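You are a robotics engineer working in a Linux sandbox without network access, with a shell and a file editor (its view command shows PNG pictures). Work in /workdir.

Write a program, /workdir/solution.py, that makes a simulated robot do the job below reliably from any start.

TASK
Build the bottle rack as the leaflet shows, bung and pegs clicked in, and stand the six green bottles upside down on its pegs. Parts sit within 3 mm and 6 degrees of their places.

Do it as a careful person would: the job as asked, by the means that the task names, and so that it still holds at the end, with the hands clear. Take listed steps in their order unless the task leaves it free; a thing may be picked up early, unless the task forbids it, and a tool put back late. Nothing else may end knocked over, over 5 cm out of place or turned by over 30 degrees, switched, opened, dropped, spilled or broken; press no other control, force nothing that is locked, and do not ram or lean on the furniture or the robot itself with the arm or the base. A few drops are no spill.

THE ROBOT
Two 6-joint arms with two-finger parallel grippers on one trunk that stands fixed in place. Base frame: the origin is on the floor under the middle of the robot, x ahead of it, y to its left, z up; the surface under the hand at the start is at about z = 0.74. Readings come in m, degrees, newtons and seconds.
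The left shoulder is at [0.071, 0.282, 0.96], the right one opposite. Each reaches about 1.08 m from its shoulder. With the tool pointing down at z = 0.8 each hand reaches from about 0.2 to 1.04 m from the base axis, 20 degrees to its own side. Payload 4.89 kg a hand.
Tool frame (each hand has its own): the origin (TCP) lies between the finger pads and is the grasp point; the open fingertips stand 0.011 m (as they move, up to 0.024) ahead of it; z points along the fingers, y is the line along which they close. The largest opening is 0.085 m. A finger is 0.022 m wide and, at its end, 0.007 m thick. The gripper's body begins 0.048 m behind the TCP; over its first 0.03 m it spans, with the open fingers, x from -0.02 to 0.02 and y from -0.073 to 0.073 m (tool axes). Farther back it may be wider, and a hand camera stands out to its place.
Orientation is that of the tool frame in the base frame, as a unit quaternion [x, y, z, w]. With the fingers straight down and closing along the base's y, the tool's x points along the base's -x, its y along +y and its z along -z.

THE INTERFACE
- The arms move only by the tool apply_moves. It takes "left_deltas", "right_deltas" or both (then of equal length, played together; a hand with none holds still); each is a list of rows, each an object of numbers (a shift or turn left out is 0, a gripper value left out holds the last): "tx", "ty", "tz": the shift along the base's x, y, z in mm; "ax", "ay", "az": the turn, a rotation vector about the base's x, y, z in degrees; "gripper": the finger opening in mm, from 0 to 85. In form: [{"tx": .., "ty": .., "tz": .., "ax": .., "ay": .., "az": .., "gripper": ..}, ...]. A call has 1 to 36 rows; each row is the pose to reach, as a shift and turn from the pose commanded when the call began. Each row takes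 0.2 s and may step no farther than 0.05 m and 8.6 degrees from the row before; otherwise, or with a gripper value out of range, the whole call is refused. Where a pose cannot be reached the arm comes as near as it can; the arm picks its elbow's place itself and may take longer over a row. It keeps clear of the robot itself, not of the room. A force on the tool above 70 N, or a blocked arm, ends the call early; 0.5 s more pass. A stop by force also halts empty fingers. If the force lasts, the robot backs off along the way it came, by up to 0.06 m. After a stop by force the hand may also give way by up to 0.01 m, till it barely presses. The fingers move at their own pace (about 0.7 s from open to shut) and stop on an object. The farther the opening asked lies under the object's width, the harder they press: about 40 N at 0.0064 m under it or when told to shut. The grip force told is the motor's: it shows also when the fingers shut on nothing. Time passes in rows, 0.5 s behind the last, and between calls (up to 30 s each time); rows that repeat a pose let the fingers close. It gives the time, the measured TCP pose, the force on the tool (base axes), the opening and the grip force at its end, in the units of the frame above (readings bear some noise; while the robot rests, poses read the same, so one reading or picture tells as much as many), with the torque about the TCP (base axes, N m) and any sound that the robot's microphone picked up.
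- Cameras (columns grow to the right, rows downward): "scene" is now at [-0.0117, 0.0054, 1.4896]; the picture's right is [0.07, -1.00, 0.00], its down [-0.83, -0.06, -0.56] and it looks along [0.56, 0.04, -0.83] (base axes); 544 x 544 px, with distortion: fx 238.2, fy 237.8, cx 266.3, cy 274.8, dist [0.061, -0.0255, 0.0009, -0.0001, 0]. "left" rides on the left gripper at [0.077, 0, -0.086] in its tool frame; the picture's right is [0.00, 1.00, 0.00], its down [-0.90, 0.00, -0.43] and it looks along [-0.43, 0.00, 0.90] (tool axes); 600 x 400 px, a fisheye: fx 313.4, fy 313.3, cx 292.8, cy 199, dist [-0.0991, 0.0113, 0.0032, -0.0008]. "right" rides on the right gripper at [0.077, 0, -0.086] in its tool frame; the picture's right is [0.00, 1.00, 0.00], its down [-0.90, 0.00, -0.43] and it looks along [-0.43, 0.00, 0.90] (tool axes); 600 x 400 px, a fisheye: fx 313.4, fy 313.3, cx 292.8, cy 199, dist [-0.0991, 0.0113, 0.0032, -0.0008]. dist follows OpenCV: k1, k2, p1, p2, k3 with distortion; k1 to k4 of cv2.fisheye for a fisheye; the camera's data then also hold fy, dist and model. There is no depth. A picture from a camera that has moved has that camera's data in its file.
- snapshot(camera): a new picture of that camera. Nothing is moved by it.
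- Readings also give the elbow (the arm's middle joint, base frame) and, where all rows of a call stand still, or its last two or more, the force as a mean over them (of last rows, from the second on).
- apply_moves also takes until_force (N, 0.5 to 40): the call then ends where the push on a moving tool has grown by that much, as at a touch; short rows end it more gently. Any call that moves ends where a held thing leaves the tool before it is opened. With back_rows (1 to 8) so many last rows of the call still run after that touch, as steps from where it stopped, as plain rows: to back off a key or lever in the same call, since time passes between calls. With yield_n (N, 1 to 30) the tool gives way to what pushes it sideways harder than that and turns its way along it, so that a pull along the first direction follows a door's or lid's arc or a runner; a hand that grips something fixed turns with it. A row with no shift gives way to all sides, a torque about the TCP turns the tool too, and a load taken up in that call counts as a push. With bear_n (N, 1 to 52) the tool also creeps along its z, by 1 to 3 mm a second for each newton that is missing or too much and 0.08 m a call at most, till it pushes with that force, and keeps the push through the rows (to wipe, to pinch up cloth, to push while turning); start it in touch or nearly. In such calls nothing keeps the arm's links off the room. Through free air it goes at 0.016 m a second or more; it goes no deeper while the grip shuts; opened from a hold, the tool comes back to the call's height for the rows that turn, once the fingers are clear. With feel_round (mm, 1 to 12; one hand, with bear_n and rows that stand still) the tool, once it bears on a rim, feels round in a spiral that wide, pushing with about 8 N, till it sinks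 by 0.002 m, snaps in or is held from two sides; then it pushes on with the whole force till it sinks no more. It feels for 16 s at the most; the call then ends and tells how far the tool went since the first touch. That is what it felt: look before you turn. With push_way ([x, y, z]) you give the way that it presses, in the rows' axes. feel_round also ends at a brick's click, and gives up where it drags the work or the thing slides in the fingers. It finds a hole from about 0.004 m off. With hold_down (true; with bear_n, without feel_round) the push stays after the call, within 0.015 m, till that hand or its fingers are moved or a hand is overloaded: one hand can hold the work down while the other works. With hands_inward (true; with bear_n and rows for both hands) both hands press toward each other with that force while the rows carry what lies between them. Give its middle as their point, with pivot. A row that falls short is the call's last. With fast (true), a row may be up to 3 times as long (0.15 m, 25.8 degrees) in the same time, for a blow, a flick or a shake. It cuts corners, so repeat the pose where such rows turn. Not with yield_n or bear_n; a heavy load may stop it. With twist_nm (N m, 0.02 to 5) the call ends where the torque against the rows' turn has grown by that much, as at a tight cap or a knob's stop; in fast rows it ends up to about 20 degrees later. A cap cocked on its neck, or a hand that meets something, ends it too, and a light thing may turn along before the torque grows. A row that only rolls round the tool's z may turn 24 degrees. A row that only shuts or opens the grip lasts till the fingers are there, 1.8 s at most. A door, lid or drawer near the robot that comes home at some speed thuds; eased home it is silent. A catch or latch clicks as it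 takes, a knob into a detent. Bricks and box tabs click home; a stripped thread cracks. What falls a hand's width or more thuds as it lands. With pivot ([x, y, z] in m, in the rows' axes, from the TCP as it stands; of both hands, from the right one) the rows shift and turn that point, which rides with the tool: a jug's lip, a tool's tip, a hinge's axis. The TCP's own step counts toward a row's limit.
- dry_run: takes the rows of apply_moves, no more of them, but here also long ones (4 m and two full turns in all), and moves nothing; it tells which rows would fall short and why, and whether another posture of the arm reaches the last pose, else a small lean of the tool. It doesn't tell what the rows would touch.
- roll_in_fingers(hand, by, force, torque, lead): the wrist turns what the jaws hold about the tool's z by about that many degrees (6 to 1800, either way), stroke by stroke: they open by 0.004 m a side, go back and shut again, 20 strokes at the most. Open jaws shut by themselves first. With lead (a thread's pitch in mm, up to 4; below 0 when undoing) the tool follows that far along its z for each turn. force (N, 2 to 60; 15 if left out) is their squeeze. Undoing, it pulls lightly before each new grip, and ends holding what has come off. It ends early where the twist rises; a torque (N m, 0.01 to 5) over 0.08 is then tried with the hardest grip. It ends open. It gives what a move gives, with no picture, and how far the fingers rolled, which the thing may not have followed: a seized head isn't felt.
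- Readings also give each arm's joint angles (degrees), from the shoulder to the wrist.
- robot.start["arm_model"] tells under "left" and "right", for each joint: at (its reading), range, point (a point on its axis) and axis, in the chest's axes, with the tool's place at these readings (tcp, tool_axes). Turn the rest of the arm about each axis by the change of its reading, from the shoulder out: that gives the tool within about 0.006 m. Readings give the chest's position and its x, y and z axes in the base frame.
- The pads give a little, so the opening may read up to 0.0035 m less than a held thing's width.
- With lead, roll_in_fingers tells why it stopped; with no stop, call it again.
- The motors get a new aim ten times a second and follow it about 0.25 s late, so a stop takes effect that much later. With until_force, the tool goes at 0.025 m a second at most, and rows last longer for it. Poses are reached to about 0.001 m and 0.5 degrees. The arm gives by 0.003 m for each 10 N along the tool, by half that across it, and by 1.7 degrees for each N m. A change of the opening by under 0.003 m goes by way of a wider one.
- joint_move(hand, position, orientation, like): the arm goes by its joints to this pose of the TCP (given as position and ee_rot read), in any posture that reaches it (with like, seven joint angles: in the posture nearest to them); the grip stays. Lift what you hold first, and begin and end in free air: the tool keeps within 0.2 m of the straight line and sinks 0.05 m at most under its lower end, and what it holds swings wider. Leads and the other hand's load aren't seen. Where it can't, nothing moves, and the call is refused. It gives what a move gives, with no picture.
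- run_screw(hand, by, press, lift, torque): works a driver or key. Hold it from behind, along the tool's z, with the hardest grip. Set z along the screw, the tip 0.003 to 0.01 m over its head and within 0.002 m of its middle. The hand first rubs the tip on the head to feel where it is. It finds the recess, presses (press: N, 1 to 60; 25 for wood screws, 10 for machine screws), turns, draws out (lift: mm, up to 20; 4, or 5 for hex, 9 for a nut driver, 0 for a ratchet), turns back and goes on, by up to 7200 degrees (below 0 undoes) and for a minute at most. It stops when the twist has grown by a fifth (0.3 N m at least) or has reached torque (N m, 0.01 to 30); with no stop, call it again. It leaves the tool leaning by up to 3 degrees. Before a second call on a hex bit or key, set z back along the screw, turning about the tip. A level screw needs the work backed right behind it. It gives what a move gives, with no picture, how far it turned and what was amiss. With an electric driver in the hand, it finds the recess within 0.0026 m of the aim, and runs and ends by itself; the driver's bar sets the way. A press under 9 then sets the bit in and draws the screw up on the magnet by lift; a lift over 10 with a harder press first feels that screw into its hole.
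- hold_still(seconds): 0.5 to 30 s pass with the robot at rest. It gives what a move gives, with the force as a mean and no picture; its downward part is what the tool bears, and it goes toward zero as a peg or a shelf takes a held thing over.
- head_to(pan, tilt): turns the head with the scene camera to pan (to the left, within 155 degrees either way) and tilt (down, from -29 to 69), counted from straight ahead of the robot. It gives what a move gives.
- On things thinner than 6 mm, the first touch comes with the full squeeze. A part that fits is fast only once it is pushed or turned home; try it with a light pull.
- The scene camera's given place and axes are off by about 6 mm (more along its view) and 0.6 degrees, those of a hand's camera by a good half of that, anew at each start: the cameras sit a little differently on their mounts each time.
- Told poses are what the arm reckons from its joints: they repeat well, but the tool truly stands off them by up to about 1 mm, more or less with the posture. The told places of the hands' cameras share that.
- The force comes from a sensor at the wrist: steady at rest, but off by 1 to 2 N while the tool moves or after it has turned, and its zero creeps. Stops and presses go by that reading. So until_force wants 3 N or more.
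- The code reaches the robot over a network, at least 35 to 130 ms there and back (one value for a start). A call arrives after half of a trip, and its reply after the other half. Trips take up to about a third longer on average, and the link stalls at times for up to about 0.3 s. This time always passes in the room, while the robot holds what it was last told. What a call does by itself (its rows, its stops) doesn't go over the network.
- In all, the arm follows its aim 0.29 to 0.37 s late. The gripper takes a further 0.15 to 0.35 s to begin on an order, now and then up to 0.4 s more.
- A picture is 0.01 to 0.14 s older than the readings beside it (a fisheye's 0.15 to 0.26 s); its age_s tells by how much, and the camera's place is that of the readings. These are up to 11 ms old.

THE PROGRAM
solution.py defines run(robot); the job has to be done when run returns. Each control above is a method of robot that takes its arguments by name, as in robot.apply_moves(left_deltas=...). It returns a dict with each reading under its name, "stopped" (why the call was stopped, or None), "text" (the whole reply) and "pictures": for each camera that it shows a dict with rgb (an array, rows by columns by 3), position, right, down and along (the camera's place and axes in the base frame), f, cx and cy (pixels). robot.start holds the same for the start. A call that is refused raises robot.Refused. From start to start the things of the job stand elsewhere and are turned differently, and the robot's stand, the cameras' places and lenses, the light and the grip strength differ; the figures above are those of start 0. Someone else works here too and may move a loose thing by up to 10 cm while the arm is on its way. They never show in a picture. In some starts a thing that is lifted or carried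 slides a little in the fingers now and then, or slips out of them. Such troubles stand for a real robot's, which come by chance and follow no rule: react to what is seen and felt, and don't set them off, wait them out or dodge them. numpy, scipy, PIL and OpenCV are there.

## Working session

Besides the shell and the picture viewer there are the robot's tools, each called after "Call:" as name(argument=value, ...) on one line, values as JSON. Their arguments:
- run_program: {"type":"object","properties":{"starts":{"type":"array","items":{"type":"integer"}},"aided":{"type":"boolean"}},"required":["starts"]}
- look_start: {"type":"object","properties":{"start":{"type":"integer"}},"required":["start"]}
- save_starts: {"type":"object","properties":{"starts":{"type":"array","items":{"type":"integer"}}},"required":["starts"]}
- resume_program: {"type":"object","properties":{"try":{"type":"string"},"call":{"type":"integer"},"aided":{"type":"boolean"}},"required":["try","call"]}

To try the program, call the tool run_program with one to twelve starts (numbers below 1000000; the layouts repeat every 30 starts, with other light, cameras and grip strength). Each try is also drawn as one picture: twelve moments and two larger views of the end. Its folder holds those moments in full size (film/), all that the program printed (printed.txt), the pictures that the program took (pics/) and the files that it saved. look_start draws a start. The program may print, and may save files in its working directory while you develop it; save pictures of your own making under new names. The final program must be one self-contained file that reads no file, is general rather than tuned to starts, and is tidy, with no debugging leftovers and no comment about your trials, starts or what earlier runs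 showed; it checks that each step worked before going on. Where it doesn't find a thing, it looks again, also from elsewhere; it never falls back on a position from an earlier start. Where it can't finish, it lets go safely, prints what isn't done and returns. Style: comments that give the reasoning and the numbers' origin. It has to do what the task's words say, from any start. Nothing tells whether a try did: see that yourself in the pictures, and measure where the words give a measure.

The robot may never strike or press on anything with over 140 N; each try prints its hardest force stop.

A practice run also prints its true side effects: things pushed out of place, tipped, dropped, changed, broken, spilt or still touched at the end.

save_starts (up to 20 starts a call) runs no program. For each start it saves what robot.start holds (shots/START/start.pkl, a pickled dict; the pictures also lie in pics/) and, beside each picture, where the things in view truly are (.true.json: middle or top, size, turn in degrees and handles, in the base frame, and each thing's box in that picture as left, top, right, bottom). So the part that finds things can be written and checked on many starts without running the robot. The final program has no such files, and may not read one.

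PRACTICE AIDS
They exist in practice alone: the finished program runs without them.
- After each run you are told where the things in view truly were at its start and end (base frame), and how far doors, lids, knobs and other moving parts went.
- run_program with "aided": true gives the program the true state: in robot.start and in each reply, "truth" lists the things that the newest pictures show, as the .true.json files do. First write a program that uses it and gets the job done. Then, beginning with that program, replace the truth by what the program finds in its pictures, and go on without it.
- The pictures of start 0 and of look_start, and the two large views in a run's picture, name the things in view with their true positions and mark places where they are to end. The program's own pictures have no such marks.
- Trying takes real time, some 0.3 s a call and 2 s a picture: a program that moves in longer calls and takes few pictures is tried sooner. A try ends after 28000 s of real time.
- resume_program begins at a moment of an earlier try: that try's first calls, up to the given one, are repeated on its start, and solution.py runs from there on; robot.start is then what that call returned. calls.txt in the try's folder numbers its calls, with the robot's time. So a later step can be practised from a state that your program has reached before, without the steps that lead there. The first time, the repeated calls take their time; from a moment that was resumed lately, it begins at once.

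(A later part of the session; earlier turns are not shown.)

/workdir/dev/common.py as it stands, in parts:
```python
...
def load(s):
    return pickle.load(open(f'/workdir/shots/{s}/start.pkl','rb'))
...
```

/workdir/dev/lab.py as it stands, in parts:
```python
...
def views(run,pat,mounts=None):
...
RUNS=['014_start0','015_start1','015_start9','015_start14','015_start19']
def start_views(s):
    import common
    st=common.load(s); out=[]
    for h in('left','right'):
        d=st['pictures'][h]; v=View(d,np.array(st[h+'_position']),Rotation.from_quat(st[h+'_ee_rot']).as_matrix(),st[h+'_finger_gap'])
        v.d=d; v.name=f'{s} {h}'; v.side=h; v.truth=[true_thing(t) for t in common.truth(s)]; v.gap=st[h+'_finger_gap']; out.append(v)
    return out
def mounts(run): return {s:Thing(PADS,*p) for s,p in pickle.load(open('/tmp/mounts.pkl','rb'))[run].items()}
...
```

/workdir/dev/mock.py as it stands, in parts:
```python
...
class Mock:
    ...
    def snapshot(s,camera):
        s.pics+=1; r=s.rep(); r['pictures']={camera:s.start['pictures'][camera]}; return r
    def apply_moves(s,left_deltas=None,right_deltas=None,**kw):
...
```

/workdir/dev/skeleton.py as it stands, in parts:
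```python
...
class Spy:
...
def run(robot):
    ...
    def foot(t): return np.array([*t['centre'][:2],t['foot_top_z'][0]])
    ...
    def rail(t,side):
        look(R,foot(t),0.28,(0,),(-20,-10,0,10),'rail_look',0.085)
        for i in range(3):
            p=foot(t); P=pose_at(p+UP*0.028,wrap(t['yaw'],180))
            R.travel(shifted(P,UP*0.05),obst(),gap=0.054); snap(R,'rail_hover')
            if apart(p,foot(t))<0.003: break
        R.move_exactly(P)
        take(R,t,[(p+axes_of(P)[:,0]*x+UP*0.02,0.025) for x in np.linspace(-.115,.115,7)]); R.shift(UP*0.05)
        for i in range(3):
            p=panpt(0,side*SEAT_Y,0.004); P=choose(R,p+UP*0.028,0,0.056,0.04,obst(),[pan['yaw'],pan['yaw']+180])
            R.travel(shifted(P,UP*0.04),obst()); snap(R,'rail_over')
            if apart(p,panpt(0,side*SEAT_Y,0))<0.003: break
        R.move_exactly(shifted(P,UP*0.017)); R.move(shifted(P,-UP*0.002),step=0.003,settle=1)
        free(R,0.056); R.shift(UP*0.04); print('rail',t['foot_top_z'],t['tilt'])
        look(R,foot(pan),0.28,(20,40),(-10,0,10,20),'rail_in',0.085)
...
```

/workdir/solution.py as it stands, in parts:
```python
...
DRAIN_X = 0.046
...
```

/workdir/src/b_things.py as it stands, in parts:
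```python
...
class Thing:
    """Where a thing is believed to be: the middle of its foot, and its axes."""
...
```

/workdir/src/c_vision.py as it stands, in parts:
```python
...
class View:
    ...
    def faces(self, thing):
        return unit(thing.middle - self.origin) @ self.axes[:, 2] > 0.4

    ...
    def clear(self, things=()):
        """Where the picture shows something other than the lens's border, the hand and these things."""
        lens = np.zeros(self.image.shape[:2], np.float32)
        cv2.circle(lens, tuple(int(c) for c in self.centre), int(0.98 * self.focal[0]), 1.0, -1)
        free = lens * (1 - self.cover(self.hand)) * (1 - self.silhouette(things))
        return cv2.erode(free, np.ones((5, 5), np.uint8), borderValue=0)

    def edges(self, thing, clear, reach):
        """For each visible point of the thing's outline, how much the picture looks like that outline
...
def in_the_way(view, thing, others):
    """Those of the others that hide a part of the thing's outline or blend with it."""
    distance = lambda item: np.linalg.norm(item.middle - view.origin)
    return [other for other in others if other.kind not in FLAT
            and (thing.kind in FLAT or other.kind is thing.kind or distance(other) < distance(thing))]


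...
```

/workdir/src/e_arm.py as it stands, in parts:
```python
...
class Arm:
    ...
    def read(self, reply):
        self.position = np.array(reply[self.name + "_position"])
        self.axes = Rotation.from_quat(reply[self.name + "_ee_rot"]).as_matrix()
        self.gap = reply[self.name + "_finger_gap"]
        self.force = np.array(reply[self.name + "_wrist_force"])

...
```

View /workdir/view/v.png

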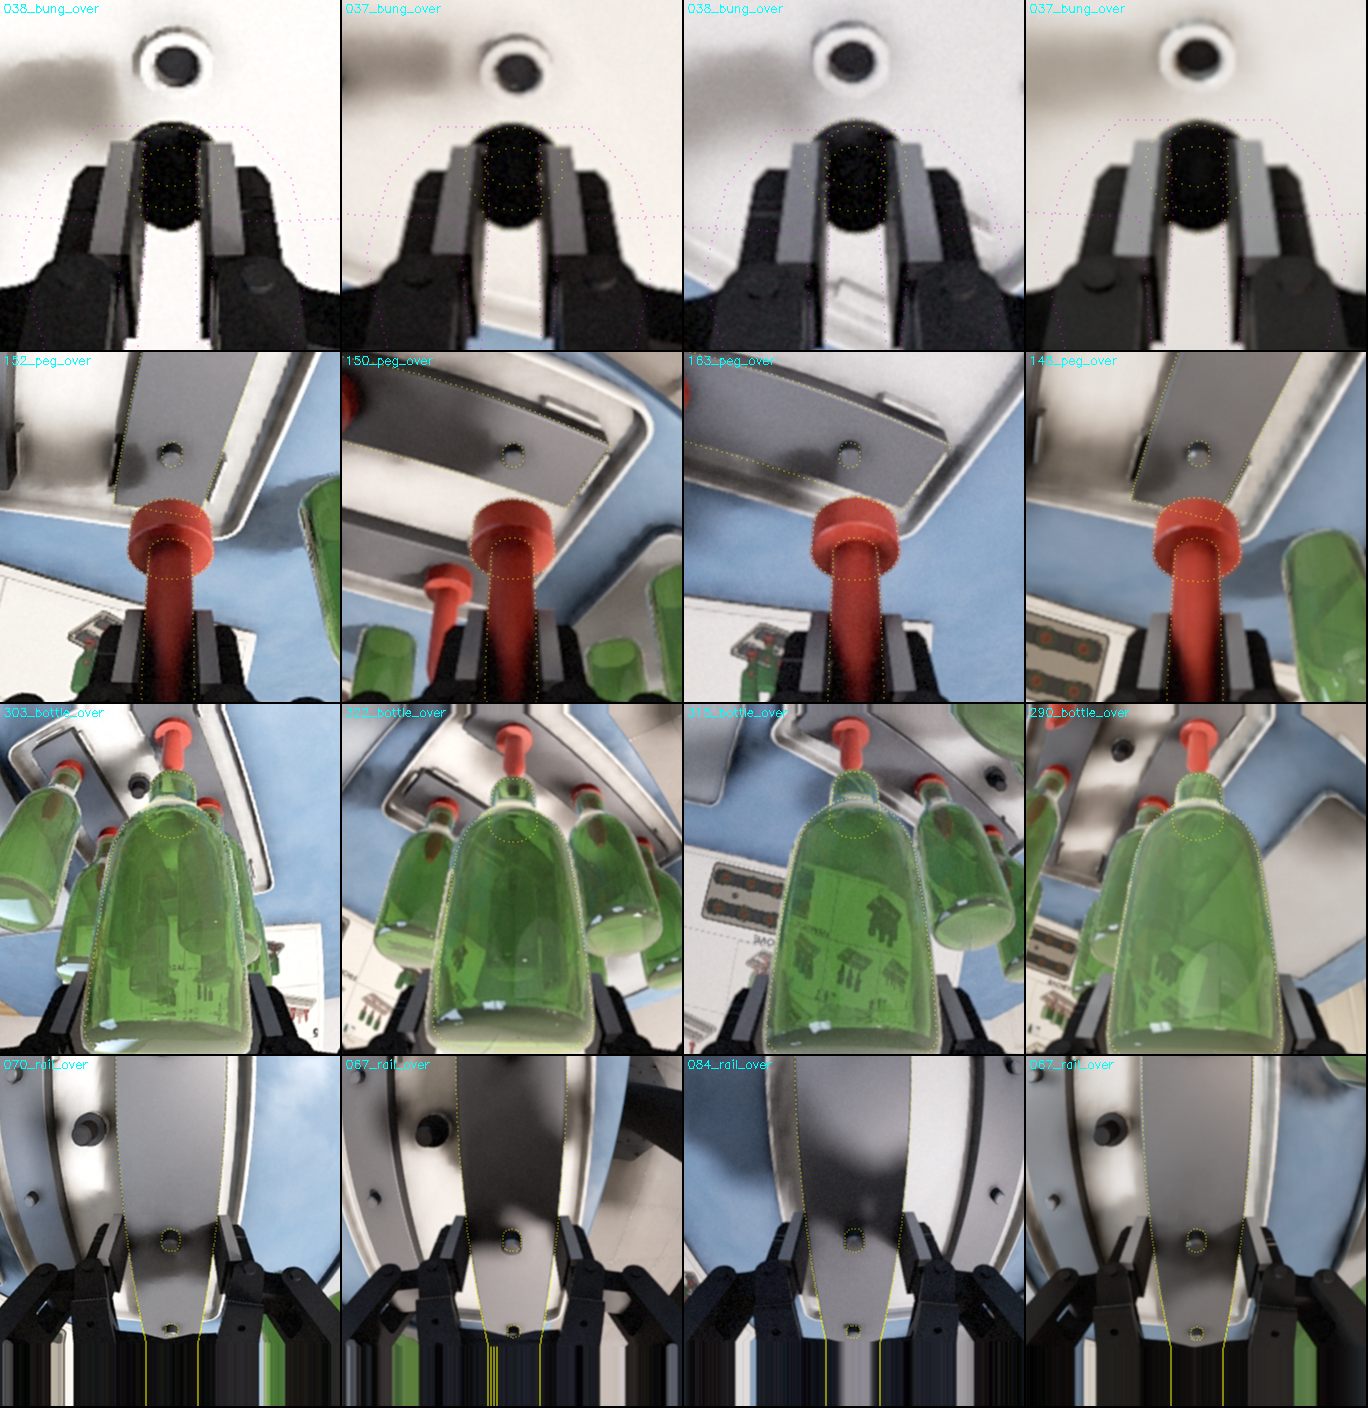

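```bash
cd /workdir && cat > /tmp/t3.py <<'E'
exec(open('dev/lab.py').read())
R={}
for run in RUNS:
  for pat in ('*hover','*look','*over','*_in','*calib','*level','*meet'):
    for v in views(run,pat,mounts(run)):
        things=list(v.truth)
        if 'calib' in pat or 'bung_over' in v.name: pan=[t for t in things if t.kind is PAN][0]; d=Thing(DRAIN,pan.at([DRAIN_X,0,.008])); d.t=pan.t; things.append(d)
        for t in things:
            if t.t['tilt'] not in(0,180) or np.linalg.norm(t.middle-v.origin)>0.34 or not v.faces(t): continue
            if t.kind is PEG and 'bottle' in v.name: continue
            if t.kind in FLAT and 'rail_over' in v.name and t is not v.held['right']: continue
            P,N,px,resp,stud,_=v.edges(t,v.clear(in_the_way(v,t,[o for o in v.truth if o is not t])),6)
            ok=resp.max(1)>0.45 if len(resp) else []
            if not np.any(ok): continue
            w=resp[ok]**4; e=(w@np.arange(-6,7))/w.sum(1)*px[ok]*1000
            R.setdefault(t.kind.name,[]).append(np.c_[(P[ok]-t.foot)@t.axes*1000,N[ok]@t.axes,e,px[ok]*1000])
R={k:np.vstack(v) for k,v in R.items()}
def reg(tag,A,e):
    w=np.ones(len(e))
    for _ in range(10):
        x=np.linalg.solve(A.T*w@A+np.eye(A.shape[1]),A.T@(w*e)); w=1/(1+((e-A@x)/1.0)**2)
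    print(tag,len(e),x,'mad',np.median(abs(e-A@x)).round(2))
for k,bins in(('peg',[(0,.5),(11.5,12.5),(15,62),(65,67),(79,81)]),('bung',[(0,2.5),(6.5,7.5),(9.5,10.5),(23.5,25)]),('bottle',[(-1,.5),(2.5,3.5),(5,40),(40,84),(85,87),(96,98),(105,107),(108,118),(120,130),(130,148),(149,151)]),('drain',[(-1,1)])):
    D=R[k]; nr=(D[:,:2]*D[:,3:5]).sum(1)/np.hypot(D[:,0],D[:,1])
    for a,b in bins:
        m=(D[:,2]>=a-1e-6)&(D[:,2]<=b); reg(f'{k} z{a}-{b} dr,dz',np.c_[nr,D[:,5]][m],D[m,6])
for k,(L,W) in(('rail',(132,23)),('pan',(148,100))):
    D=R[k]; m=abs(D[:,1])>W-.1; reg(k+' side dy,dz',np.c_[D[:,4]*np.sign(D[:,1]),D[:,5]][m],D[m,6])
    m=abs(D[:,0])>L-.1; reg(k+' end dx,dz',np.c_[D[:,3]*np.sign(D[:,0]),D[:,5]][m],D[m,6])
D=R['rail']; c=np.round(D[:,0]/92); q=D[:,:2]-np.c_[c*92,c*0]; nr=(q*D[:,3:5]).sum(1)/np.hypot(*q.T)
for z in(15,22): m=(np.hypot(*q.T)<6)&(abs(D[:,2]-z)<.3); reg(f'stud {z} dr,dz,dpitch',np.c_[nr,D[:,5],D[:,3]*c][m],D[m,6])
E
python3 /tmp/t3.py
```

```text
peg z0-0.5 dr,dz 4736 [-0.56  0.37] mad 0.58
peg z11.5-12.5 dr,dz 2724 [-0.17 -0.51] mad 0.61
peg z15-62 dr,dz 5035 [-0.4  0. ] mad 0.53
peg z65-67 dr,dz 710 [-0.55 -0.37] mad 0.51
peg z79-81 dr,dz 674 [-0.07 -1.1 ] mad 0.61
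bung z0-2.5 dr,dz 261 [ 3.09 -0.02] mad 1.79
bung z6.5-7.5 dr,dz 972 [ 0.27 -1.02] mad 0.88
bung z9.5-10.5 dr,dz 855 [-0.22 -0.77] mad 0.6
bung z23.5-25 dr,dz 607 [ 0.14 -1.3 ] mad 0.67
bottle z-1-0.5 dr,dz 1264 [-0.48  1.23] mad 0.74
bottle z2.5-3.5 dr,dz 3871 [-1.43  0.04] mad 0.68
bottle z5-40 dr,dz 3900 [-1.39 -0.  ] mad 1.03
bottle z40-84 dr,dz 4993 [-1.07 -0.  ] mad 0.71
bottle z85-87 dr,dz 1001 [-0.77 -0.36] mad 0.53
bottle z96-98 dr,dz 1280 [-0.95 -1.88] mad 0.57
bottle z105-107 dr,dz 642 [-1.92 -0.81] mad 0.68
bottle z108-118 dr,dz 933 [-1.3  -0.75] mad 0.72
bottle z120-130 dr,dz 942 [-0.8  -0.01] mad 0.48
bottle z130-148 dr,dz 2286 [-0.72 -0.01] mad 0.51
bottle z149-151 dr,dz 3037 [-0.56 -0.89] mad 0.81
drain z-1-1 dr,dz 599 [-0.17  1.07] mad 0.69
rail side dy,dz 22886 [-0.46 -1.08] mad 0.77
rail end dx,dz 2835 [-0.35 -1.69] mad 0.74
pan side dy,dz 12167 [-0.15  0.74] mad 0.74
pan end dx,dz 6995 [ 0.32 -0.11] mad 0.58
stud 15 dr,dz,dpitch 2565 [-0.23  1.17  0.25] mad 0.66
stud 22 dr,dz,dpitch 2083 [-0.38 -1.72  0.02] mad 0.75
```

```bash
cd /workdir && cat > src/a_head.py <<'E'
"""Build the bottle rack as the leaflet shows and stand six bottles upside down on its pegs.

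The leaflet's order is: bung, both rails, the pegs of the rail that lies to the left of the way from
the pan's middle to its drain, the other rail's pegs, and then the bottles, row by row in that order.

The right hand builds. The left hand lifts each bottle by its neck and holds it out level, and the
right hand takes it by its base, which turns it over without a hand having to go low among the others.
Things are found by laying their outlines on the hand cameras' pictures, and are looked at again from
just above before every grasp and every placing.

Lengths are in m and angles in degrees unless said otherwise. Sizes of things were measured in the
pictures; those of the hand come from the robot's description.
"""
import copy
from collections import namedtuple

import cv2
import numpy as np
from scipy import ndimage
from scipy.spatial.distance import cdist
from scipy.spatial.transform import Rotation

UP = np.array([0.0, 0.0, 1.0])
TABLE_Z = 0.74
FLOOR = 0.004                         # thickness of the floors of the pan and the trays
REACH = (0.25, -0.72, 1.15, 0.72)     # x0, y0, x1, y1 of what the hands can reach
CAMERA_AT = np.array([0.077, 0.0, -0.086])
CAMERA_ALONG = np.array([-0.43, 0.0, 0.903])

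# Places in the pan, whose x runs from its middle to its drain, and on a rail, whose x runs along it.
DRAIN_AT = np.array([0.046, 0.0, 0.009])
BUNG_SEAT = np.array([0.046, 0.0, 0.005])
RAIL_SEATS = ((0.0, 0.052, FLOOR), (0.0, -0.052, FLOOR))
STUDS = (0.0, -0.092, 0.092)
PEG_SEAT_Z = 0.014
BOTTLE_SEAT_Z = 0.013                 # a bottle's mouth rests on the foot of its peg


class Setback(Exception):
    """A step went wrong in a way that looking again and retrying may cure."""


class GiveUp(Exception):
    """The job cannot be finished."""


# Geometry


def unit(v):
    return np.asarray(v, float) / np.linalg.norm(v)


def about(axis, degrees):
    return Rotation.from_euler(axis, degrees, degrees=True).as_matrix()


def angle_between(axes, other_axes):
    return np.degrees(Rotation.from_matrix(axes @ other_axes.T).magnitude())


def heading_of(v):
    return float(np.degrees(np.arctan2(v[1], v[0])))


def wrap(degrees, period=360.0):
    return (degrees + period / 2) % period - period / 2


def apart(a, b):
    """Distance seen from above."""
    return float(np.hypot(a[0] - b[0], a[1] - b[1]))


def axes_along(way):
    """Axes whose z points this way and whose y is level."""
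    return about("ZY", [heading_of(way), np.degrees(np.arccos(np.clip(way[2], -1, 1)))])


def pose_at(position, yaw, slant=0.0, swing=0.0):
    """A tool pose as six numbers. From fingers straight down, the tool is slanted about its
    closing line toward the heading yaw (the camera trails behind), then swung sideways."""
    return np.r_[position, yaw, slant, swing].astype(float)


def axes_of(pose):
    return about("ZXY", [pose[3], pose[5], -pose[4]]) * [-1.0, 1.0, -1.0]


def pose_of(position, axes):
    yaw, swing, slant = Rotation.from_matrix(axes * [-1.0, 1.0, -1.0]).as_euler("ZXY", degrees=True)
    return pose_at(position, yaw, -slant, swing)


def shifted(pose, by):
    return pose + np.r_[by, 0, 0, 0]


def clearance(spheres, others, slack=0.0):
    """Least distance between two sets of spheres, given as rows (x, y, z, radius),
    if the others may stand off sideways by the slack."""
    beside = np.maximum(cdist(spheres[:, :2], others[:, :2]) - slack, 0)
    return float((np.hypot(beside, spheres[:, 2:3] - others[:, 2]) - spheres[:, 3:] - others[:, 3]).min(initial=1))
E
cat > src/b_things.py <<'E'


# The things


def turned_piece(profile, x=0.0):
    """Points on a convex solid of revolution, from (radius, height) pairs in mm."""
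    angles = np.linspace(0, 2 * np.pi, 24, endpoint=False)
    return np.array([(x + r * np.cos(a) / 1000, r * np.sin(a) / 1000, z / 1000) for r, z in profile for a in angles])


def plate(length, width, z, corner=0.0):
    """Points round a level rectangle with rounded corners."""
    return np.vstack([turned_piece([(corner * 1000, 0)]) + (x * (length / 2 - corner), y * (width / 2 - corner), z)
                      for x in (1, -1) for y in (1, -1)])


class Kind:
    """A kind of thing: the cue that sets it off in a picture, the match that a true one exceeds, its
    outline as convex pieces above the middle of its foot, and spheres (x, y, z, radius) that cover it."""

    def __init__(self, name, cue, least_match, pieces, spheres):
        self.name, self.cue, self.least_match = name, cue, least_match
        self.pieces, self.points, self.spheres = pieces, np.vstack(pieces), np.reshape(spheres, (-1, 4))
        self.radius, self.height = self.points[:, 1].max(), self.points[:, 2].max()


PAN = Kind("pan", "light", 0.7, [plate(0.2965, 0.200, 0.0175, 0.016)],
           [(x, y, -0.01, 0.027) for x in np.linspace(-0.125, 0.125, 9) for y in np.linspace(-0.077, 0.077, 6)])
DRAIN = Kind("drain", "dark", 0.4, [turned_piece([(6.8, 0)])], [])
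RAIL = Kind("rail", "plain", 0.5,
            [plate(0.2633, 0.0451, 0.0132)] + [turned_piece([(4.2, 15.5), (4.2, 21)], x) for x in STUDS],
            [(x, y, 0.005, 0.012) for x in np.linspace(-0.122, 0.122, 15) for y in (-0.012, 0.012)])
BUNG = Kind("bung", "dark", 0.45,
            [turned_piece([(5, 0), (6.5, 2), (6.5, 7)]), turned_piece([(11, 6.5), (10.8, 9.5)]),
             turned_piece([(6, 10), (6, 23.2)])],
            [(0, 0, 0.0105, 0.011), (0, 0, 0.018, 0.007)])
PEG = Kind("peg", "red", 0.45,
           [turned_piece([(14.6, 0.3), (14.7, 11.6)]), turned_piece([(7.1, 11), (7.1, 66), (3, 79.2)])],
           [(0, 0, 0.010, 0.016)] + [(0, 0, z, 0.008) for z in (0.03, 0.04, 0.05, 0.06, 0.072)])
BOTTLE = Kind("bottle", "green", 0.45,
              [turned_piece([(24.5, 1), (26.6, 3), (26.8, 86), (24.8, 96), (20, 106), (13, 118)]),
               turned_piece([(12.7, 118), (12.4, 149.5)])],
              [(0, 0, z, 0.029) for z in (0.025, 0.045, 0.07, 0.09)] + [(0, 0, z, 0.016) for z in (0.12, 0.138)]
              + [(x, y, 0.012, 0.015) for x in (0.011, -0.011) for y in (0.011, -0.011)])
# An A3 sheet that leans back by 22 degrees on a tent-shaped stand.
LEAFLET = Kind("leaflet", "light", 0.65, [(plate(0.297, 0.42, 0) + (0.1485, 0, 0)) @ about("y", 68)],
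               [(0.11 + side * (0.088 - 0.4 * z), y, z, 0.024) for side in (1, -1)
                for y in np.linspace(-0.19, 0.19, 13) for z in np.linspace(0.01, 0.26, 9)])
PADS = Kind("open finger pads", "edge", 0.7,
            [np.vstack([plate(0.022, 0.0375, side * y, 0.004)[:, [0, 2, 1]] for y in (0.0425, 0.0493)])
             + UP * (0.011 - 0.0375 / 2) for side in (1, -1)], [])
ROUND = (BUNG, PEG, BOTTLE)


class Thing:
    """Where a thing is believed to be: the middle of its foot, and its axes."""

    def __init__(self, kind, foot, axes=np.eye(3)):
        self.kind, self.foot, self.axes = kind, np.array(foot, float), axes
        self.match = self.seen = 0.0
        self.lost = False

    def at(self, local):
        return self.foot + np.asarray(local) @ self.axes.T

    def along(self, height):
        return self.at(UP * height)

    @property
    def middle(self):
        return self.along(self.kind.height / 2)

    @property
    def yaw(self):
        return heading_of(self.axes[:, 0])

    @property
    def tilt(self):
        return float(np.degrees(np.arccos(np.clip(self.axes[2, 2], -1, 1))))

    @property
    def lowest(self):
        return min(self.foot[2], self.at(self.kind.points)[:, 2].min())

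    @property
    def convincing(self):
        return self.match > self.kind.least_match

    def spheres(self):
        return np.c_[self.at(self.kind.spheres[:, :3]), self.kind.spheres[:, 3]]

    def carried(self, origin, axes):
        """The thing as seen from outside the frame (origin, axes) in which it is given."""
        return Thing(self.kind, origin + axes @ self.foot, axes @ self.axes)

    def relative_to(self, origin, axes):
        return self.carried(-axes.T @ origin, axes.T)

    def become(self, other):
        self.foot, self.axes, self.lost = other.foot, other.axes, False


def spheres_of(things):
    return np.vstack([np.empty((0, 4))] + [thing.spheres() for thing in things])


def fingertip(gap):
    """How far the fingertips stand ahead of the TCP: they swing on 57 mm links,
    from 24 mm when shut to 11 mm when fully open."""
    return 0.024 - 0.057 + np.sqrt(0.057 ** 2 - (gap / 2 - 0.005) ** 2)


def hand_pieces(gap):
    """What a hand's camera sees of it, as convex pieces in the tool frame: fingers, links and palm."""
    tip, half = fingertip(gap), gap / 2
    outlines = [(0.0115, [(half, tip), (half + 0.008, tip), (half + 0.014, tip - 0.018),
                          (half + 0.014, tip - 0.04), (half, tip - 0.04)]),
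                (0.019, [(half + 0.001, tip - 0.038), (half + 0.034, tip - 0.038), (0.075, -0.07),
                         (0.075, -0.085), (0.006, -0.085)]),
                (0.021, [(0, -0.055), (0.03, -0.055), (0.03, -0.085), (0, -0.085)])]
    return [np.array([(x, side * y, z) for y, z in outline for x in (depth, -depth)])
            for depth, outline in outlines for side in (1, -1)]


def hand_spheres(gap):
    """Spheres that cover a hand, in the tool frame: camera, body, and then the fingers with their links."""
    tip, half = fingertip(gap), gap / 2
    spheres = [(0.082, 0, -0.100, 0.020), (0.055, 0, -0.115, 0.014), (-0.042, 0, -0.104, 0.026),
               (0, 0, -0.075, 0.028), (0, 0, -0.115, 0.040), (0, 0, -0.160, 0.042), (0, 0, -0.200, 0.042)]
    for side in (1, -1):
        for x in (0.005, -0.005):
            spheres += [(x, side * (half + 0.005), tip - back, 0.007) for back in (0.006, 0.018, 0.030)]
        spheres += [(0, side * (half + 0.017), tip - 0.052, 0.017),
                    (0, side * (half / 2 + 0.037), -0.054, 0.017), (0, side * 0.055, -0.078, 0.018)]
    return np.array(spheres)
E
cat > src/c_vision.py <<'E'


# Seeing


def ramp(values, low, high):
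    return np.clip((values - low) / (high - low), 0, 1)


def sample(image, pixels):
    """Bilinear lookup at a rows-by-columns array of pixel places; zero outside the picture."""
    return cv2.remap(image, pixels.astype(np.float32), None, cv2.INTER_LINEAR)


class View:
    """One picture of a hand's camera, with its place and the cue maps derived from it."""

    def __init__(self, picture, tcp, tool_axes, gap):
        self.tool = tcp, tool_axes
        self.origin = np.array(picture["position"])
        self.axes = np.array([picture[name] for name in ("right", "down", "along")]).T
        self.told = tool_axes.T @ (self.origin - tcp), tool_axes.T @ self.axes
        self.focal = np.array([picture["f"], picture["fy"]])
        self.centre = np.array([picture["cx"], picture["cy"]])
        self.distortion = np.r_[np.array(picture["dist"])[::-1], 1.0]
        self.hand = [tcp + piece @ tool_axes.T for piece in hand_pieces(gap)]
        # Ratios of colours do not change with exposure; the 12 keeps the grain out of black.
        self.image = cv2.GaussianBlur(np.float32(picture["rgb"]), (0, 0), 0.7) + 12
        logs = np.log(self.image)
        red, green, blue = logs.transpose(2, 0, 1)
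        value = logs.max(2)
        surroundings = cv2.morphologyEx(value, cv2.MORPH_CLOSE, np.ones((61, 61), np.uint8))
        # Log ratios: pegs over 0.8 and wood 0.3; glass over 0.2; the table 0.6; grey things under 0.1.
        self.cues = {"red": ramp(red - np.maximum(green, blue), 0.3, 0.8),
                     "green": ramp(green - np.maximum(red, blue), 0.05, 0.2),
                     "blue": ramp(blue - red, 0.2, 0.4),
                     "dark": ramp(surroundings - value, 0.3, 0.7) * ramp(value - logs.min(2), 0.6, 0.3)}

    def calibrate(self, pads):
        """Place the camera so that the pads, which seem to stand as given in the tool frame, stand true."""
        (tcp, tool_axes), (origin, axes) = self.tool, self.told
        self.origin = tcp + tool_axes @ pads.axes.T @ (origin - pads.foot)
        self.axes = tool_axes @ pads.axes.T @ axes

    def project(self, points):
        local = (points - self.origin) @ self.axes
        radius = np.hypot(local[..., 0], local[..., 1]) + 1e-9
        angle = np.minimum(np.arctan2(radius, local[..., 2]), 1.5)
        scale = angle * np.polyval(self.distortion, angle ** 2) / radius
        return self.centre + self.focal * local[..., :2] * scale[..., None]

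    def faces(self, thing):
        return unit(thing.middle - self.origin) @ self.axes[:, 2] > 0.4

    def rim(self, piece):
        """Points on a convex piece's outline, some four pixels apart, and their outward normals."""
        rays = piece - self.origin
        ahead = unit(rays.mean(0))
        across = unit(np.cross(self.axes[:, 1], ahead))
        flat = rays @ np.c_[across, np.cross(ahead, across)] / np.maximum(rays @ ahead, 1e-3)[:, None]
        corners = piece[cv2.convexHull(np.float32(flat), returnPoints=False)[:, 0]]
        sides = np.roll(corners, -1, 0) - corners
        normals = np.cross(sides, corners - self.origin)
        sizes = np.linalg.norm(normals, axis=1) + 1e-12
        ends = np.r_[0, np.cumsum(self.focal[0] * sizes / ((corners + sides / 2 - self.origin) ** 2).sum(1))]
        count = int(np.clip(ends[-1] / 4, 16, 400))
        place = np.interp((np.arange(count) + 0.5) * ends[-1] / count, ends, np.arange(len(ends)))
        side = place.astype(int)
        return corners[side] + (place - side)[:, None] * sides[side], (normals / sizes[:, None])[side]

    def cover(self, pieces):
        mask = np.zeros(self.image.shape[:2], np.float32)
        for piece in pieces:
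            cv2.fillPoly(mask, [np.int32(self.project(self.rim(piece)[0]) * 16)], 1.0, shift=4)
        return mask

    def silhouette(self, things):
        return self.cover([thing.at(piece) for thing in things if self.faces(thing) for piece in thing.kind.pieces])

    def clear(self, things):
        """Where the picture shows something other than the lens's border, the hand and these things."""
        lens = np.zeros(self.image.shape[:2], np.float32)
        cv2.circle(lens, tuple(int(c) for c in self.centre), int(0.98 * self.focal[0]), 1.0, -1)
        free = lens * (1 - self.cover(self.hand)) * (1 - self.silhouette(things))
        return cv2.erode(free, np.ones((5, 5), np.uint8), borderValue=0)

    def clear_for(self, thing, others):
        """Where nothing hides the thing or, being of its kind, blends with it."""
        def in_the_way(other):
            if other.kind not in ROUND:
                return other.foot[2] > thing.foot[2] + 0.02
            nearer = np.linalg.norm(other.middle - self.origin) < np.linalg.norm(thing.middle - self.origin)
            return nearer or other.kind is thing.kind or thing.kind not in ROUND
        return self.clear(filter(in_the_way, others))

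    def colour_in(self, thing, clear):
        """How many of the thing's pixels show its colour, how many are in sight, and how many it has."""
        inside = self.silhouette([thing])
        return np.array([(inside * clear * self.cues[thing.kind.cue]).sum(), (inside * clear).sum(), inside.sum()])

    def lacks(self, thing, others):
        """Whether a bung, peg or bottle is plainly not where it is believed to be."""
        coloured, in_sight, whole = self.colour_in(thing, self.clear_for(thing, others))
        return in_sight > max(0.5 * whole, 200) and coloured < 0.4 * in_sight

    def edges(self, thing, clear, reach):
        """For each visible point of the thing's outline: its place, its normal, a pixel's size there, how
        much the picture looks like that outline at each pixel step along the normal, whether it is on a
        stud, and its share of the whole outline."""
        rims = [self.rim(thing.at(piece)) for piece in thing.kind.pieces]
        points, normals = (np.vstack(part) for part in zip(*rims))
        stud = (np.arange(len(points)) >= len(rims[0][0])) & (thing.kind is RAIL)
        pixel = np.linalg.norm(points - self.origin, axis=1) / self.focal[0]
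        steps = np.arange(-reach - 8, reach + 9)
        pixels = self.project(points[:, None] + steps[:, None] * (normals * pixel[:, None])[:, None])
        cue, colour = thing.kind.cue, sample(self.image, pixels)
        rise = np.gradient(colour, axis=1) / (colour.mean((1, 2), keepdims=True) + 1)
        # The divisors are the relative change per pixel that counts as half an edge; grain makes 0.01.
        if cue == "dark":
            contrast = np.maximum(rise.mean(2), 0) / 0.12
        elif cue == "light":
            contrast = np.maximum(-rise[..., 0], 0) / 0.07
        else:
            contrast = np.abs(rise).max(2) / 0.05
        response = contrast ** 2 / (1 + contrast ** 2)
        # Thinning puts a strong edge, which saturates over several pixels, at its steepest place.
        steepest = ndimage.maximum_filter1d(contrast, 3, axis=1)
        response *= (contrast / (steepest + 1e-6)) ** 3
        if cue == "plain":
            # A rail's top is featureless, so an edge that lies beyond another belongs to its shadow.
            passed = np.maximum.accumulate(response * (contrast >= steepest), axis=1)
            response[~stud, 2:] *= 1 - passed[~stud, :-2]
        elif cue in ("red", "green"):
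            # Glass mirrors its surroundings where the view grazes it, so other edges count too, but less.
            fading = ramp(-np.gradient(sample(self.cues[cue], pixels), axis=1), 0.05, 0.4)
            response = np.maximum(fading, response * (0.6 if cue == "green" else 0.35))
        free = sample(clear, pixels)
        outer = np.ones(len(points), bool)
        if thing.kind in ROUND:
            outer = sample(self.silhouette([thing]), pixels)[:, steps == 2].ravel() < 0.5
        shown = outer & (free[:, steps == 0].ravel() > 0.5)
        parts = points, normals, pixel, (response * free)[:, 8:-8], stud, outer / max(outer.sum(), 1)
        return [part[shown] for part in parts]


def fit(guess, views, spread, others=(), blur=4.0, pivot=None, frame=np.eye(3)):
    """Move a thing's model until its outline lies on the pictures' edges. The spread says how far
    the guess may be off: mm along and degrees about the frame's axes. Edges attract from about blur
    pixels at first, and from one pixel in the end. The result tells how many whole outlines were in
    sight (seen), and how well edges and colour agree with them (match, 0 to 1)."""
    pivot = guess.middle if pivot is None else pivot
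    scale = np.r_[np.array(spread[:3]) / 1000, np.radians(spread[3:])]
    views = [view for view in views if view.faces(guess)]
    clears = [view.clear_for(guess, others) for view in views]
    change, thing = np.zeros(7), Thing(guess.kind, guess.foot, guess.axes)
    if not views:
        return thing
    for width in np.geomspace(blur, 1.0, 4).tolist() + [1.0]:
        reach = int(2.5 * width + 2)
        steps = np.arange(-reach, reach + 1)
        found = [view.edges(thing, clear, reach) for view, clear in zip(views, clears)]
        points, normals, pixel, response, stud, share = (np.concatenate(part) for part in zip(*found))
        # The seventh unknown lets the outline swell by half a pixel or so, as glare and blur make it do.
        slope = np.c_[np.c_[normals @ frame, np.cross(points - pivot, normals) @ frame] * scale / pixel[:, None],
                      np.full(len(points), 0.5)]
        offset = slope[:, :6] @ change[:6]
        for _ in range(5):
            pull = response * np.exp(-0.5 * ((steps - (slope @ change - offset)[:, None]) / width) ** 2)
            total = pull.sum(1) + 1e-9
            # Each point is good to half a pixel, but eight neighbours err alike and count as one.
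            weight = total / (total + 0.5) / (8 * 0.5 ** 2 * width)
            change = np.linalg.solve(np.eye(7) + slope.T * weight @ slope,
                                     slope.T @ (weight * (pull @ steps / total + offset)))
        turn = Rotation.from_rotvec(frame @ (change[3:6] * scale[3:])).as_matrix()
        thing = guess.carried(pivot + frame @ (change[:3] * scale[:3]) - turn @ pivot, turn)
    on_edge = ramp(pull.max(1), 0.1, 0.4)
    thing.seen, thing.match = float(share.sum()), float(on_edge[~stud].sum() / max((~stud).sum(), 8))
    if stud.any():
        # Any two parallel edges look like a rail; only the studs tell.
        thing.match *= min(1.0, 0.3 + float(on_edge[stud].mean()))
    if guess.kind.cue in views[0].cues:
        coloured, in_sight, _ = sum(view.colour_in(thing, clear) for view, clear in zip(views, clears))
        thing.match *= float(coloured / (in_sight + 1))
    return thing


def best_fit(guesses, *arguments, **options):
    """The best of several fits; the first guess is the likeliest, so the others must do clearly better."""
    fits = [fit(guess, *arguments, **options) for guess in guesses]
    return max(fits, key=lambda thing: thing.match + 0.03 * (thing is fits[0]))


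def refit(thing, view, others):
    """Measure anew where a thing stands on what it rests on; it is found from about 10 mm off."""
    turn = 0 if thing.kind in ROUND and not 20 < thing.tilt < 160 else 6 if thing.kind in ROUND else 1
    guesses = [Thing(thing.kind, thing.foot + about("z", thing.yaw) @ (x, y, 0), thing.axes)
               for x, y in [(0, 0)] + [(x, y) for x in (0.004, -0.004) for y in (0.004, -0.004)]]
    return best_fit(guesses, [view], (3, 3, 0, 0, 0, turn), others, blur=2.5 if thing.kind is RAIL else 5)


def seeming_pads(views):
    """Where one hand's open pads seem to be in the tool frame. The camera sits some 4 mm off its told
    place, while the pads' true place is known, so this is the camera's calibration."""
    views = [copy.copy(view) for view in views]
    for view in views:
        (view.origin, view.axes), view.hand = view.told, hand_pieces(0.085)[2:]
    guesses = [Thing(PADS, (0, y, z)) for y in (0, -0.004, 0.004) for z in (0, -0.006, 0.006)]
    return best_fit(guesses, views, (4, 4, 4, 0.2, 0.2, 0.2), blur=6)


def rest(thing, views, others):
    """Put a thing on the table or on a tray's or the pan's floor, by the colour round it: the 4 mm between
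    them is more than the pictures' parallax tells well. What is clearly higher rests on something else."""
    reach = thing.kind.radius + 0.005
    ring = np.array([thing.middle + about("z", yaw) @ (reach, 0, 0) for yaw in range(0, 360, 15)])
    if thing.kind is RAIL:
        ring = thing.at([(x, y, 0) for x in np.linspace(-0.12, 0.12, 12) for y in (reach, -reach)])
    ring[:, 2] = TABLE_Z
    blue = vote(views, "blue", ring[None], [thing] + [other for other in others if other.kind in ROUND]).mean()
    sink = thing.lowest - TABLE_Z - FLOOR * (blue < 0.35)
    if sink < 0.007:
        thing.foot = thing.foot - UP * sink
    return thing


def grid(area, step, height):
    """Points over the area (x0, y0, x1, y1) at a height above the table."""
    x, y = np.meshgrid(np.arange(area[0], area[2], step), np.arange(area[1], area[3], step), indexing="ij")
    return np.float32(np.dstack([x, y, np.full_like(x, TABLE_Z + height)]))


def vote(views, cue, points, hiding):
    """The share of those pictures, two at least, in which each point shows the cue."""
    votes, voters = 0, 0
    for view in views:
        clear, pixels = view.clear(hiding), view.project(points.reshape(-1, *points.shape[-2:]))
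        votes, voters = votes + sample(view.cues[cue] * clear, pixels), voters + sample(clear, pixels)
    return (votes / (np.maximum(voters, 2) + 0.2)).reshape(points.shape[:-1])


def overlaps(thing, others):
    rivals = [other for other in others if other.kind is thing.kind or {other.kind, thing.kind} <= set(ROUND)]
    return clearance(thing.spheres(), spheres_of(rivals)) < -0.008


def flat_guesses(kind, views, area, others):
    """The likeliest places of a flat thing. The pictures' edges are laid on a map of the table, as
    unit complex numbers at twice their angle so that contrast does not matter, and the thing's outline
    is slid over that map at each yaw."""
    step, edge_height = 0.0025, kind.points[:, 2].min()
    points = grid(area, step, edge_height + FLOOR * (kind is RAIL))
    edges, voters = 0, 0
    for view in views:
        pixels = view.project(points)
        clear = sample(view.clear([other for other in others if other.kind in ROUND]), pixels)
        clear = cv2.erode(clear, np.ones((7, 7), np.uint8))
        logs = cv2.GaussianBlur(sample(np.log(view.image), pixels), (0, 0), 0.8)
        doubled = ((np.gradient(logs, axis=0) + 1j * np.gradient(logs, axis=1)) ** 2).mean(2)
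        edges, voters = edges + clear * doubled / (np.abs(doubled) + 0.04 ** 2), voters + clear
    edges = edges / np.maximum(voters, 1.5)
    half = int(np.linalg.norm(kind.points[:, :2], axis=1).max() / step) + 3
    score, best_yaw = np.zeros(edges.shape), np.zeros(edges.shape)
    # The leaflet faces its reader; the others look alike after half a turn.
    for yaw in range(-45, 46, 2) if kind is LEAFLET else range(-90, 90, 2):
        drawing = np.zeros((2 * half + 1, 2 * half + 1), np.uint8)
        for number, piece in enumerate(kind.pieces):
            hull = cv2.convexHull(np.int32(((piece @ about("z", yaw).T)[:, 1::-1] / step + half) * 16))
            cv2.fillConvexPoly(drawing, hull, 0 if number else 255, cv2.LINE_AA, shift=4)
        drawing = cv2.GaussianBlur(np.float32(drawing), (0, 0), 0.7)
        outline = (np.gradient(drawing, axis=0) + 1j * np.gradient(drawing, axis=1)) ** 2
        outline /= np.abs(outline).sum()
        agreement = sum(cv2.filter2D(np.float32(part(edges)), -1, np.float32(part(outline)),
                                     borderType=cv2.BORDER_CONSTANT) for part in (np.real, np.imag))
        best_yaw[agreement > score] = yaw
        score = np.maximum(score, agreement)
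    peaks = np.argwhere((score == ndimage.maximum_filter(score, 5)) & (score > 0.1))
    peaks = sorted(map(tuple, peaks), key=lambda cell: -score[cell])[:20 if kind is RAIL else 6]
    return [Thing(kind, points[cell] - UP * edge_height, about("z", best_yaw[cell])) for cell in peaks]


def find_flat(kind, views, area, others, count):
    """Up to count pans, rails or leaflets besides the others."""
    spread = {PAN: (5, 5, 0, 0, 0, 2), RAIL: (4, 4, 2, 0, 0, 2), LEAFLET: (10, 20, 0, 0, 1, 3)}[kind]
    fits = [fit(guess, views, spread, others, blur=2.5 if kind is RAIL else 4)
            for guess in flat_guesses(kind, views, area, others)]
    found = []
    for thing in sorted(fits, key=lambda thing: -thing.match):
        if thing.convincing and thing.seen > 1 and not overlaps(thing, others + found):
            found.append(thing)
    return found[:count]


def fallen_guesses(kind, cloud):
    """Ways in which a thing may lie within a cloud of points: along its longest extent, either way round."""
    middle = cloud.mean(0)
    longest = np.linalg.svd(cloud - middle, full_matrices=False)[2][0]
    ways = [longest, -longest]
    if kind is BUNG:
        # It is as wide as it is long. It lies on its flange and plug, or on its flange and knob.
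        ways = [about("ZY", [yaw, tilt])[:, 2] for yaw in range(0, 360, 45) for tilt in (57, 110)]
    return [Thing(kind, middle - way * 0.42 * kind.height, axes_along(way)) for way in [UP] + ways]


def find_round(kind, views, area, others, count):
    """Up to count bungs, pegs or bottles besides the others, standing or fallen. Points in space that
    show the thing's colour in all pictures suggest where to try its model."""
    step = kind.radius / 3
    levels = np.array([grid(area, step, z) for z in np.linspace(FLOOR + step, kind.height + 0.01, 7)])
    untried = np.ones(levels.shape[1:3])
    for leaflet in (other for other in others if other.kind is LEAFLET):
        # Its drawings have the colours of the real things.
        local = (levels[0] - leaflet.foot) @ leaflet.axes
        untried[(np.abs(local[..., 0] - 0.11) < 0.11) & (np.abs(local[..., 1]) < LEAFLET.radius)] = 0
    found, votes = [], None
    for _ in range(count + 6):
        known = others + found
        if votes is None:
            votes = vote(views, kind.cue, levels, [other for other in known if other.kind in ROUND + (DRAIN,)])
        column = ndimage.gaussian_filter(votes.mean(0), 1) * untried
        i, j = np.unravel_index(column.argmax(), column.shape)
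        if column[i, j] < 0.06 or sum(thing.match > kind.least_match + 0.15 for thing in found) >= count:
            break
        untried[np.linalg.norm(levels[0] - levels[0, i, j], axis=2) < 1.5 * kind.radius] = 0
        thing = fit(Thing(kind, np.r_[levels[0, i, j, :2], TABLE_Z + FLOOR / 2]), views, (8, 8, 5, 0, 0, 0), known)
        labels = ndimage.label(votes > 0.75 * votes[:, i, j].max())[0]
        near = np.linalg.norm(levels[..., :2] - levels[0, i, j, :2], axis=3) < kind.height
        cloud = levels[near & (labels == labels[:, i, j].max())]
        if thing.match < kind.least_match + 0.25 and len(cloud) > 3:
            fallen = best_fit(fallen_guesses(kind, cloud), views, (10, 10, 10, 15, 15, 15), known, blur=6)
            if fallen.match > thing.match + 0.08:
                thing = fallen
                thing.axes = axes_along(UP if thing.tilt < 8 else thing.axes[:, 2])
        if thing.convincing and thing.seen > 1 and not overlaps(thing, known):
            found.append(thing)
            votes = None
    return sorted(found, key=lambda thing: -thing.match)[:count]


def find(kind, views, area, others, count=1):
    found = (find_round if kind in ROUND else find_flat)(kind, views, area, others, count)
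    return [thing if kind in (PAN, LEAFLET) else rest(thing, views, others) for thing in found]


def drain_of(pan):
    return Thing(DRAIN, pan.at(DRAIN_AT))


def drain_first(pan, views, others):
    """The pan turned so that its x points to its drain, which its outline does not tell."""
    ways = [Thing(PAN, pan.foot, pan.axes @ about("z", turn)) for turn in (0, 180)]
    return max(ways, key=lambda way: fit(drain_of(way), views, (2, 2, 0, 0, 0, 0), others).match)
E
cat > src/e_arm.py <<'E'


# Moving

# What a hand holds: the thing, where it sits in the tool frame, and the opening that it keeps.
Load = namedtuple("Load", "thing held gap")


class Arm:
    """One arm: its kinematics, its camera, and moves given as poses in the base frame."""

    def __init__(self, robot, name):
        self.robot, self.name = robot, name
        self.side = 1 if name == "left" else -1
        model = robot.start["arm_model"][name]
        point, lateral = np.array(model["point"]), np.array(model["axis"][1])
        self.base = point[0] + robot.start["chest position"]
        self.upper, self.fore = (np.linalg.norm(np.cross(point[b] - point[a], lateral)) for a, b in ((1, 3), (3, 4)))
        self.wrist_link = abs((point[6] - point[5]) @ model["axis"][5])
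        self.wrist_offset = abs((point[6] - point[0]) @ lateral)
        self.tool_length = (model["tcp"] - point[5]) @ np.array(model["tool_axes"][2])
        self.pads = Thing(PADS, np.zeros(3))
        self.load = None
        self.clicked = False
        self.read(robot.start)
        self.commanded = self.position, self.axes
        self.pose = pose_of(self.position, self.axes)

    def read(self, reply):
        self.position = np.array(reply[self.name + "_position"])
        self.axes = Rotation.from_quat(reply[self.name + "_ee_rot"]).as_matrix()
        self.gap = reply[self.name + "_finger_gap"]
        self.clicked |= "snap" in str(reply.get("heard"))
        if self.load:
            self.load.thing.become(self.load.held.carried(self.position, self.axes))

    def hold(self, thing):
        self.load = Load(thing, thing.relative_to(self.position, self.axes), self.gap)

    def look(self):
        view = View(self.robot.snapshot(camera=self.name)["pictures"][self.name], self.position, self.axes, self.gap)
        view.calibrate(self.pads)
        return view

    def posture(self, pose):
        """Closed-form inverse kinematics, elbow up: how much reach is left, whether the joints
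        allow the pose, and spheres round the wrist and the end of the forearm."""
        axes = axes_of(pose)
        wrist = pose[:3] - self.tool_length * axes[:, 2] - self.base
        radius = max(np.hypot(wrist[0], wrist[1]), self.wrist_offset)
        heading = np.arctan2(wrist[1], wrist[0]) + self.side * np.arcsin(self.wrist_offset / radius)
        ahead = np.array([np.cos(heading), np.sin(heading), 0.0])
        inward = self.side * np.array([ahead[1], -ahead[0], 0.0])
        pitch = np.arctan2(-axes[:, 2] @ ahead, -axes[2, 2])
        link = np.cos(pitch) * ahead - np.sin(pitch) * UP
        roll = np.arctan2(link @ axes[:, 1], -link @ axes[:, 0])
        knee = wrist - self.wrist_link * link
        span = np.hypot(knee @ ahead, knee[2])
        elbow = np.arccos(np.clip((span ** 2 - self.upper ** 2 - self.fore ** 2)
                                  / (2 * self.upper * self.fore), -1, 1))
        forearm = np.arctan2(knee @ ahead, knee[2]) + np.arctan2(
            self.upper * np.sin(elbow), self.fore + self.upper * np.cos(elbow))
        # The joints' ranges less a margin; a tool square to the arm's plane is a singularity.
        allowed = (np.degrees(elbow) < 155 and -55 < np.degrees(forearm - pitch) < 262
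                   and abs(axes[:, 2] @ inward) < 0.97 and abs(np.degrees(roll)) < 165 and radius > 0.22)
        end = knee - self.wrist_offset * inward
        back = -np.sin(forearm) * ahead - np.cos(forearm) * UP
        centres = [wrist, knee, knee - 0.02 * link, (knee + end) / 2, end, end + 0.08 * back, end + 0.16 * back]
        spheres = np.c_[self.base + np.array(centres), np.full(len(centres), 0.048)]
        return self.upper + self.fore - span, allowed, spheres

    def reaches(self, pose):
        spare, allowed, _ = self.posture(pose)
        return allowed and spare >= 0.005

    def spheres(self, pose, gap, load=None):
        local = np.vstack([hand_spheres(gap)] + ([load.held.spheres()] if load else []))
        return np.vstack([np.c_[pose[:3] + local[:, :3] @ axes_of(pose).T, local[:, 3]], self.posture(pose)[2]])

    def choose(self, options, gap, rise, things):
        """Of (cost, pose) options, the best that can be come down to by the rise without touching the things.
        A quarter turn away from a relaxed wrist costs 1, and so does each 5 mm of room less than 25 mm."""
        obstacles, best = spheres_of(thing for thing in things if thing.kind is not PAN), (np.inf, None)
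        for cost, pose in sorted(options, key=lambda option: option[0]):
            heading = heading_of(pose[:3] - self.base)
            pose = pose_at(pose[:3], heading + wrap(pose[3] - heading), *pose[4:])
            cost += abs(pose[3] - heading / 2) / 90
            if cost < best[0] and self.reaches(pose) and self.reaches(shifted(pose, UP * rise)):
                body = self.spheres(pose, gap)
                bulk = body[body[:, 3] > 0.01]
                # All but the fingers must stay above the rims of the pan and the trays.
                room = min(clearance(body, obstacles), (bulk[:, 2] - bulk[:, 3]).min() - TABLE_Z - PAN.height)
                cost += max(0, 0.025 - room) / 0.005
                if room > 0.001 and cost < best[0]:
                    best = cost, pose
        if best[1] is None:
            raise Setback("the %s hand has no room or no reach there" % self.name)
        return best[1]

    @staticmethod
    def line(start, end, step=0.045):
        """Poses from start to end, in steps that one row may take (0.05 m and 8.6 degrees)."""
        probes = [axes_of(pose) for pose in np.linspace(start, end, 7)]
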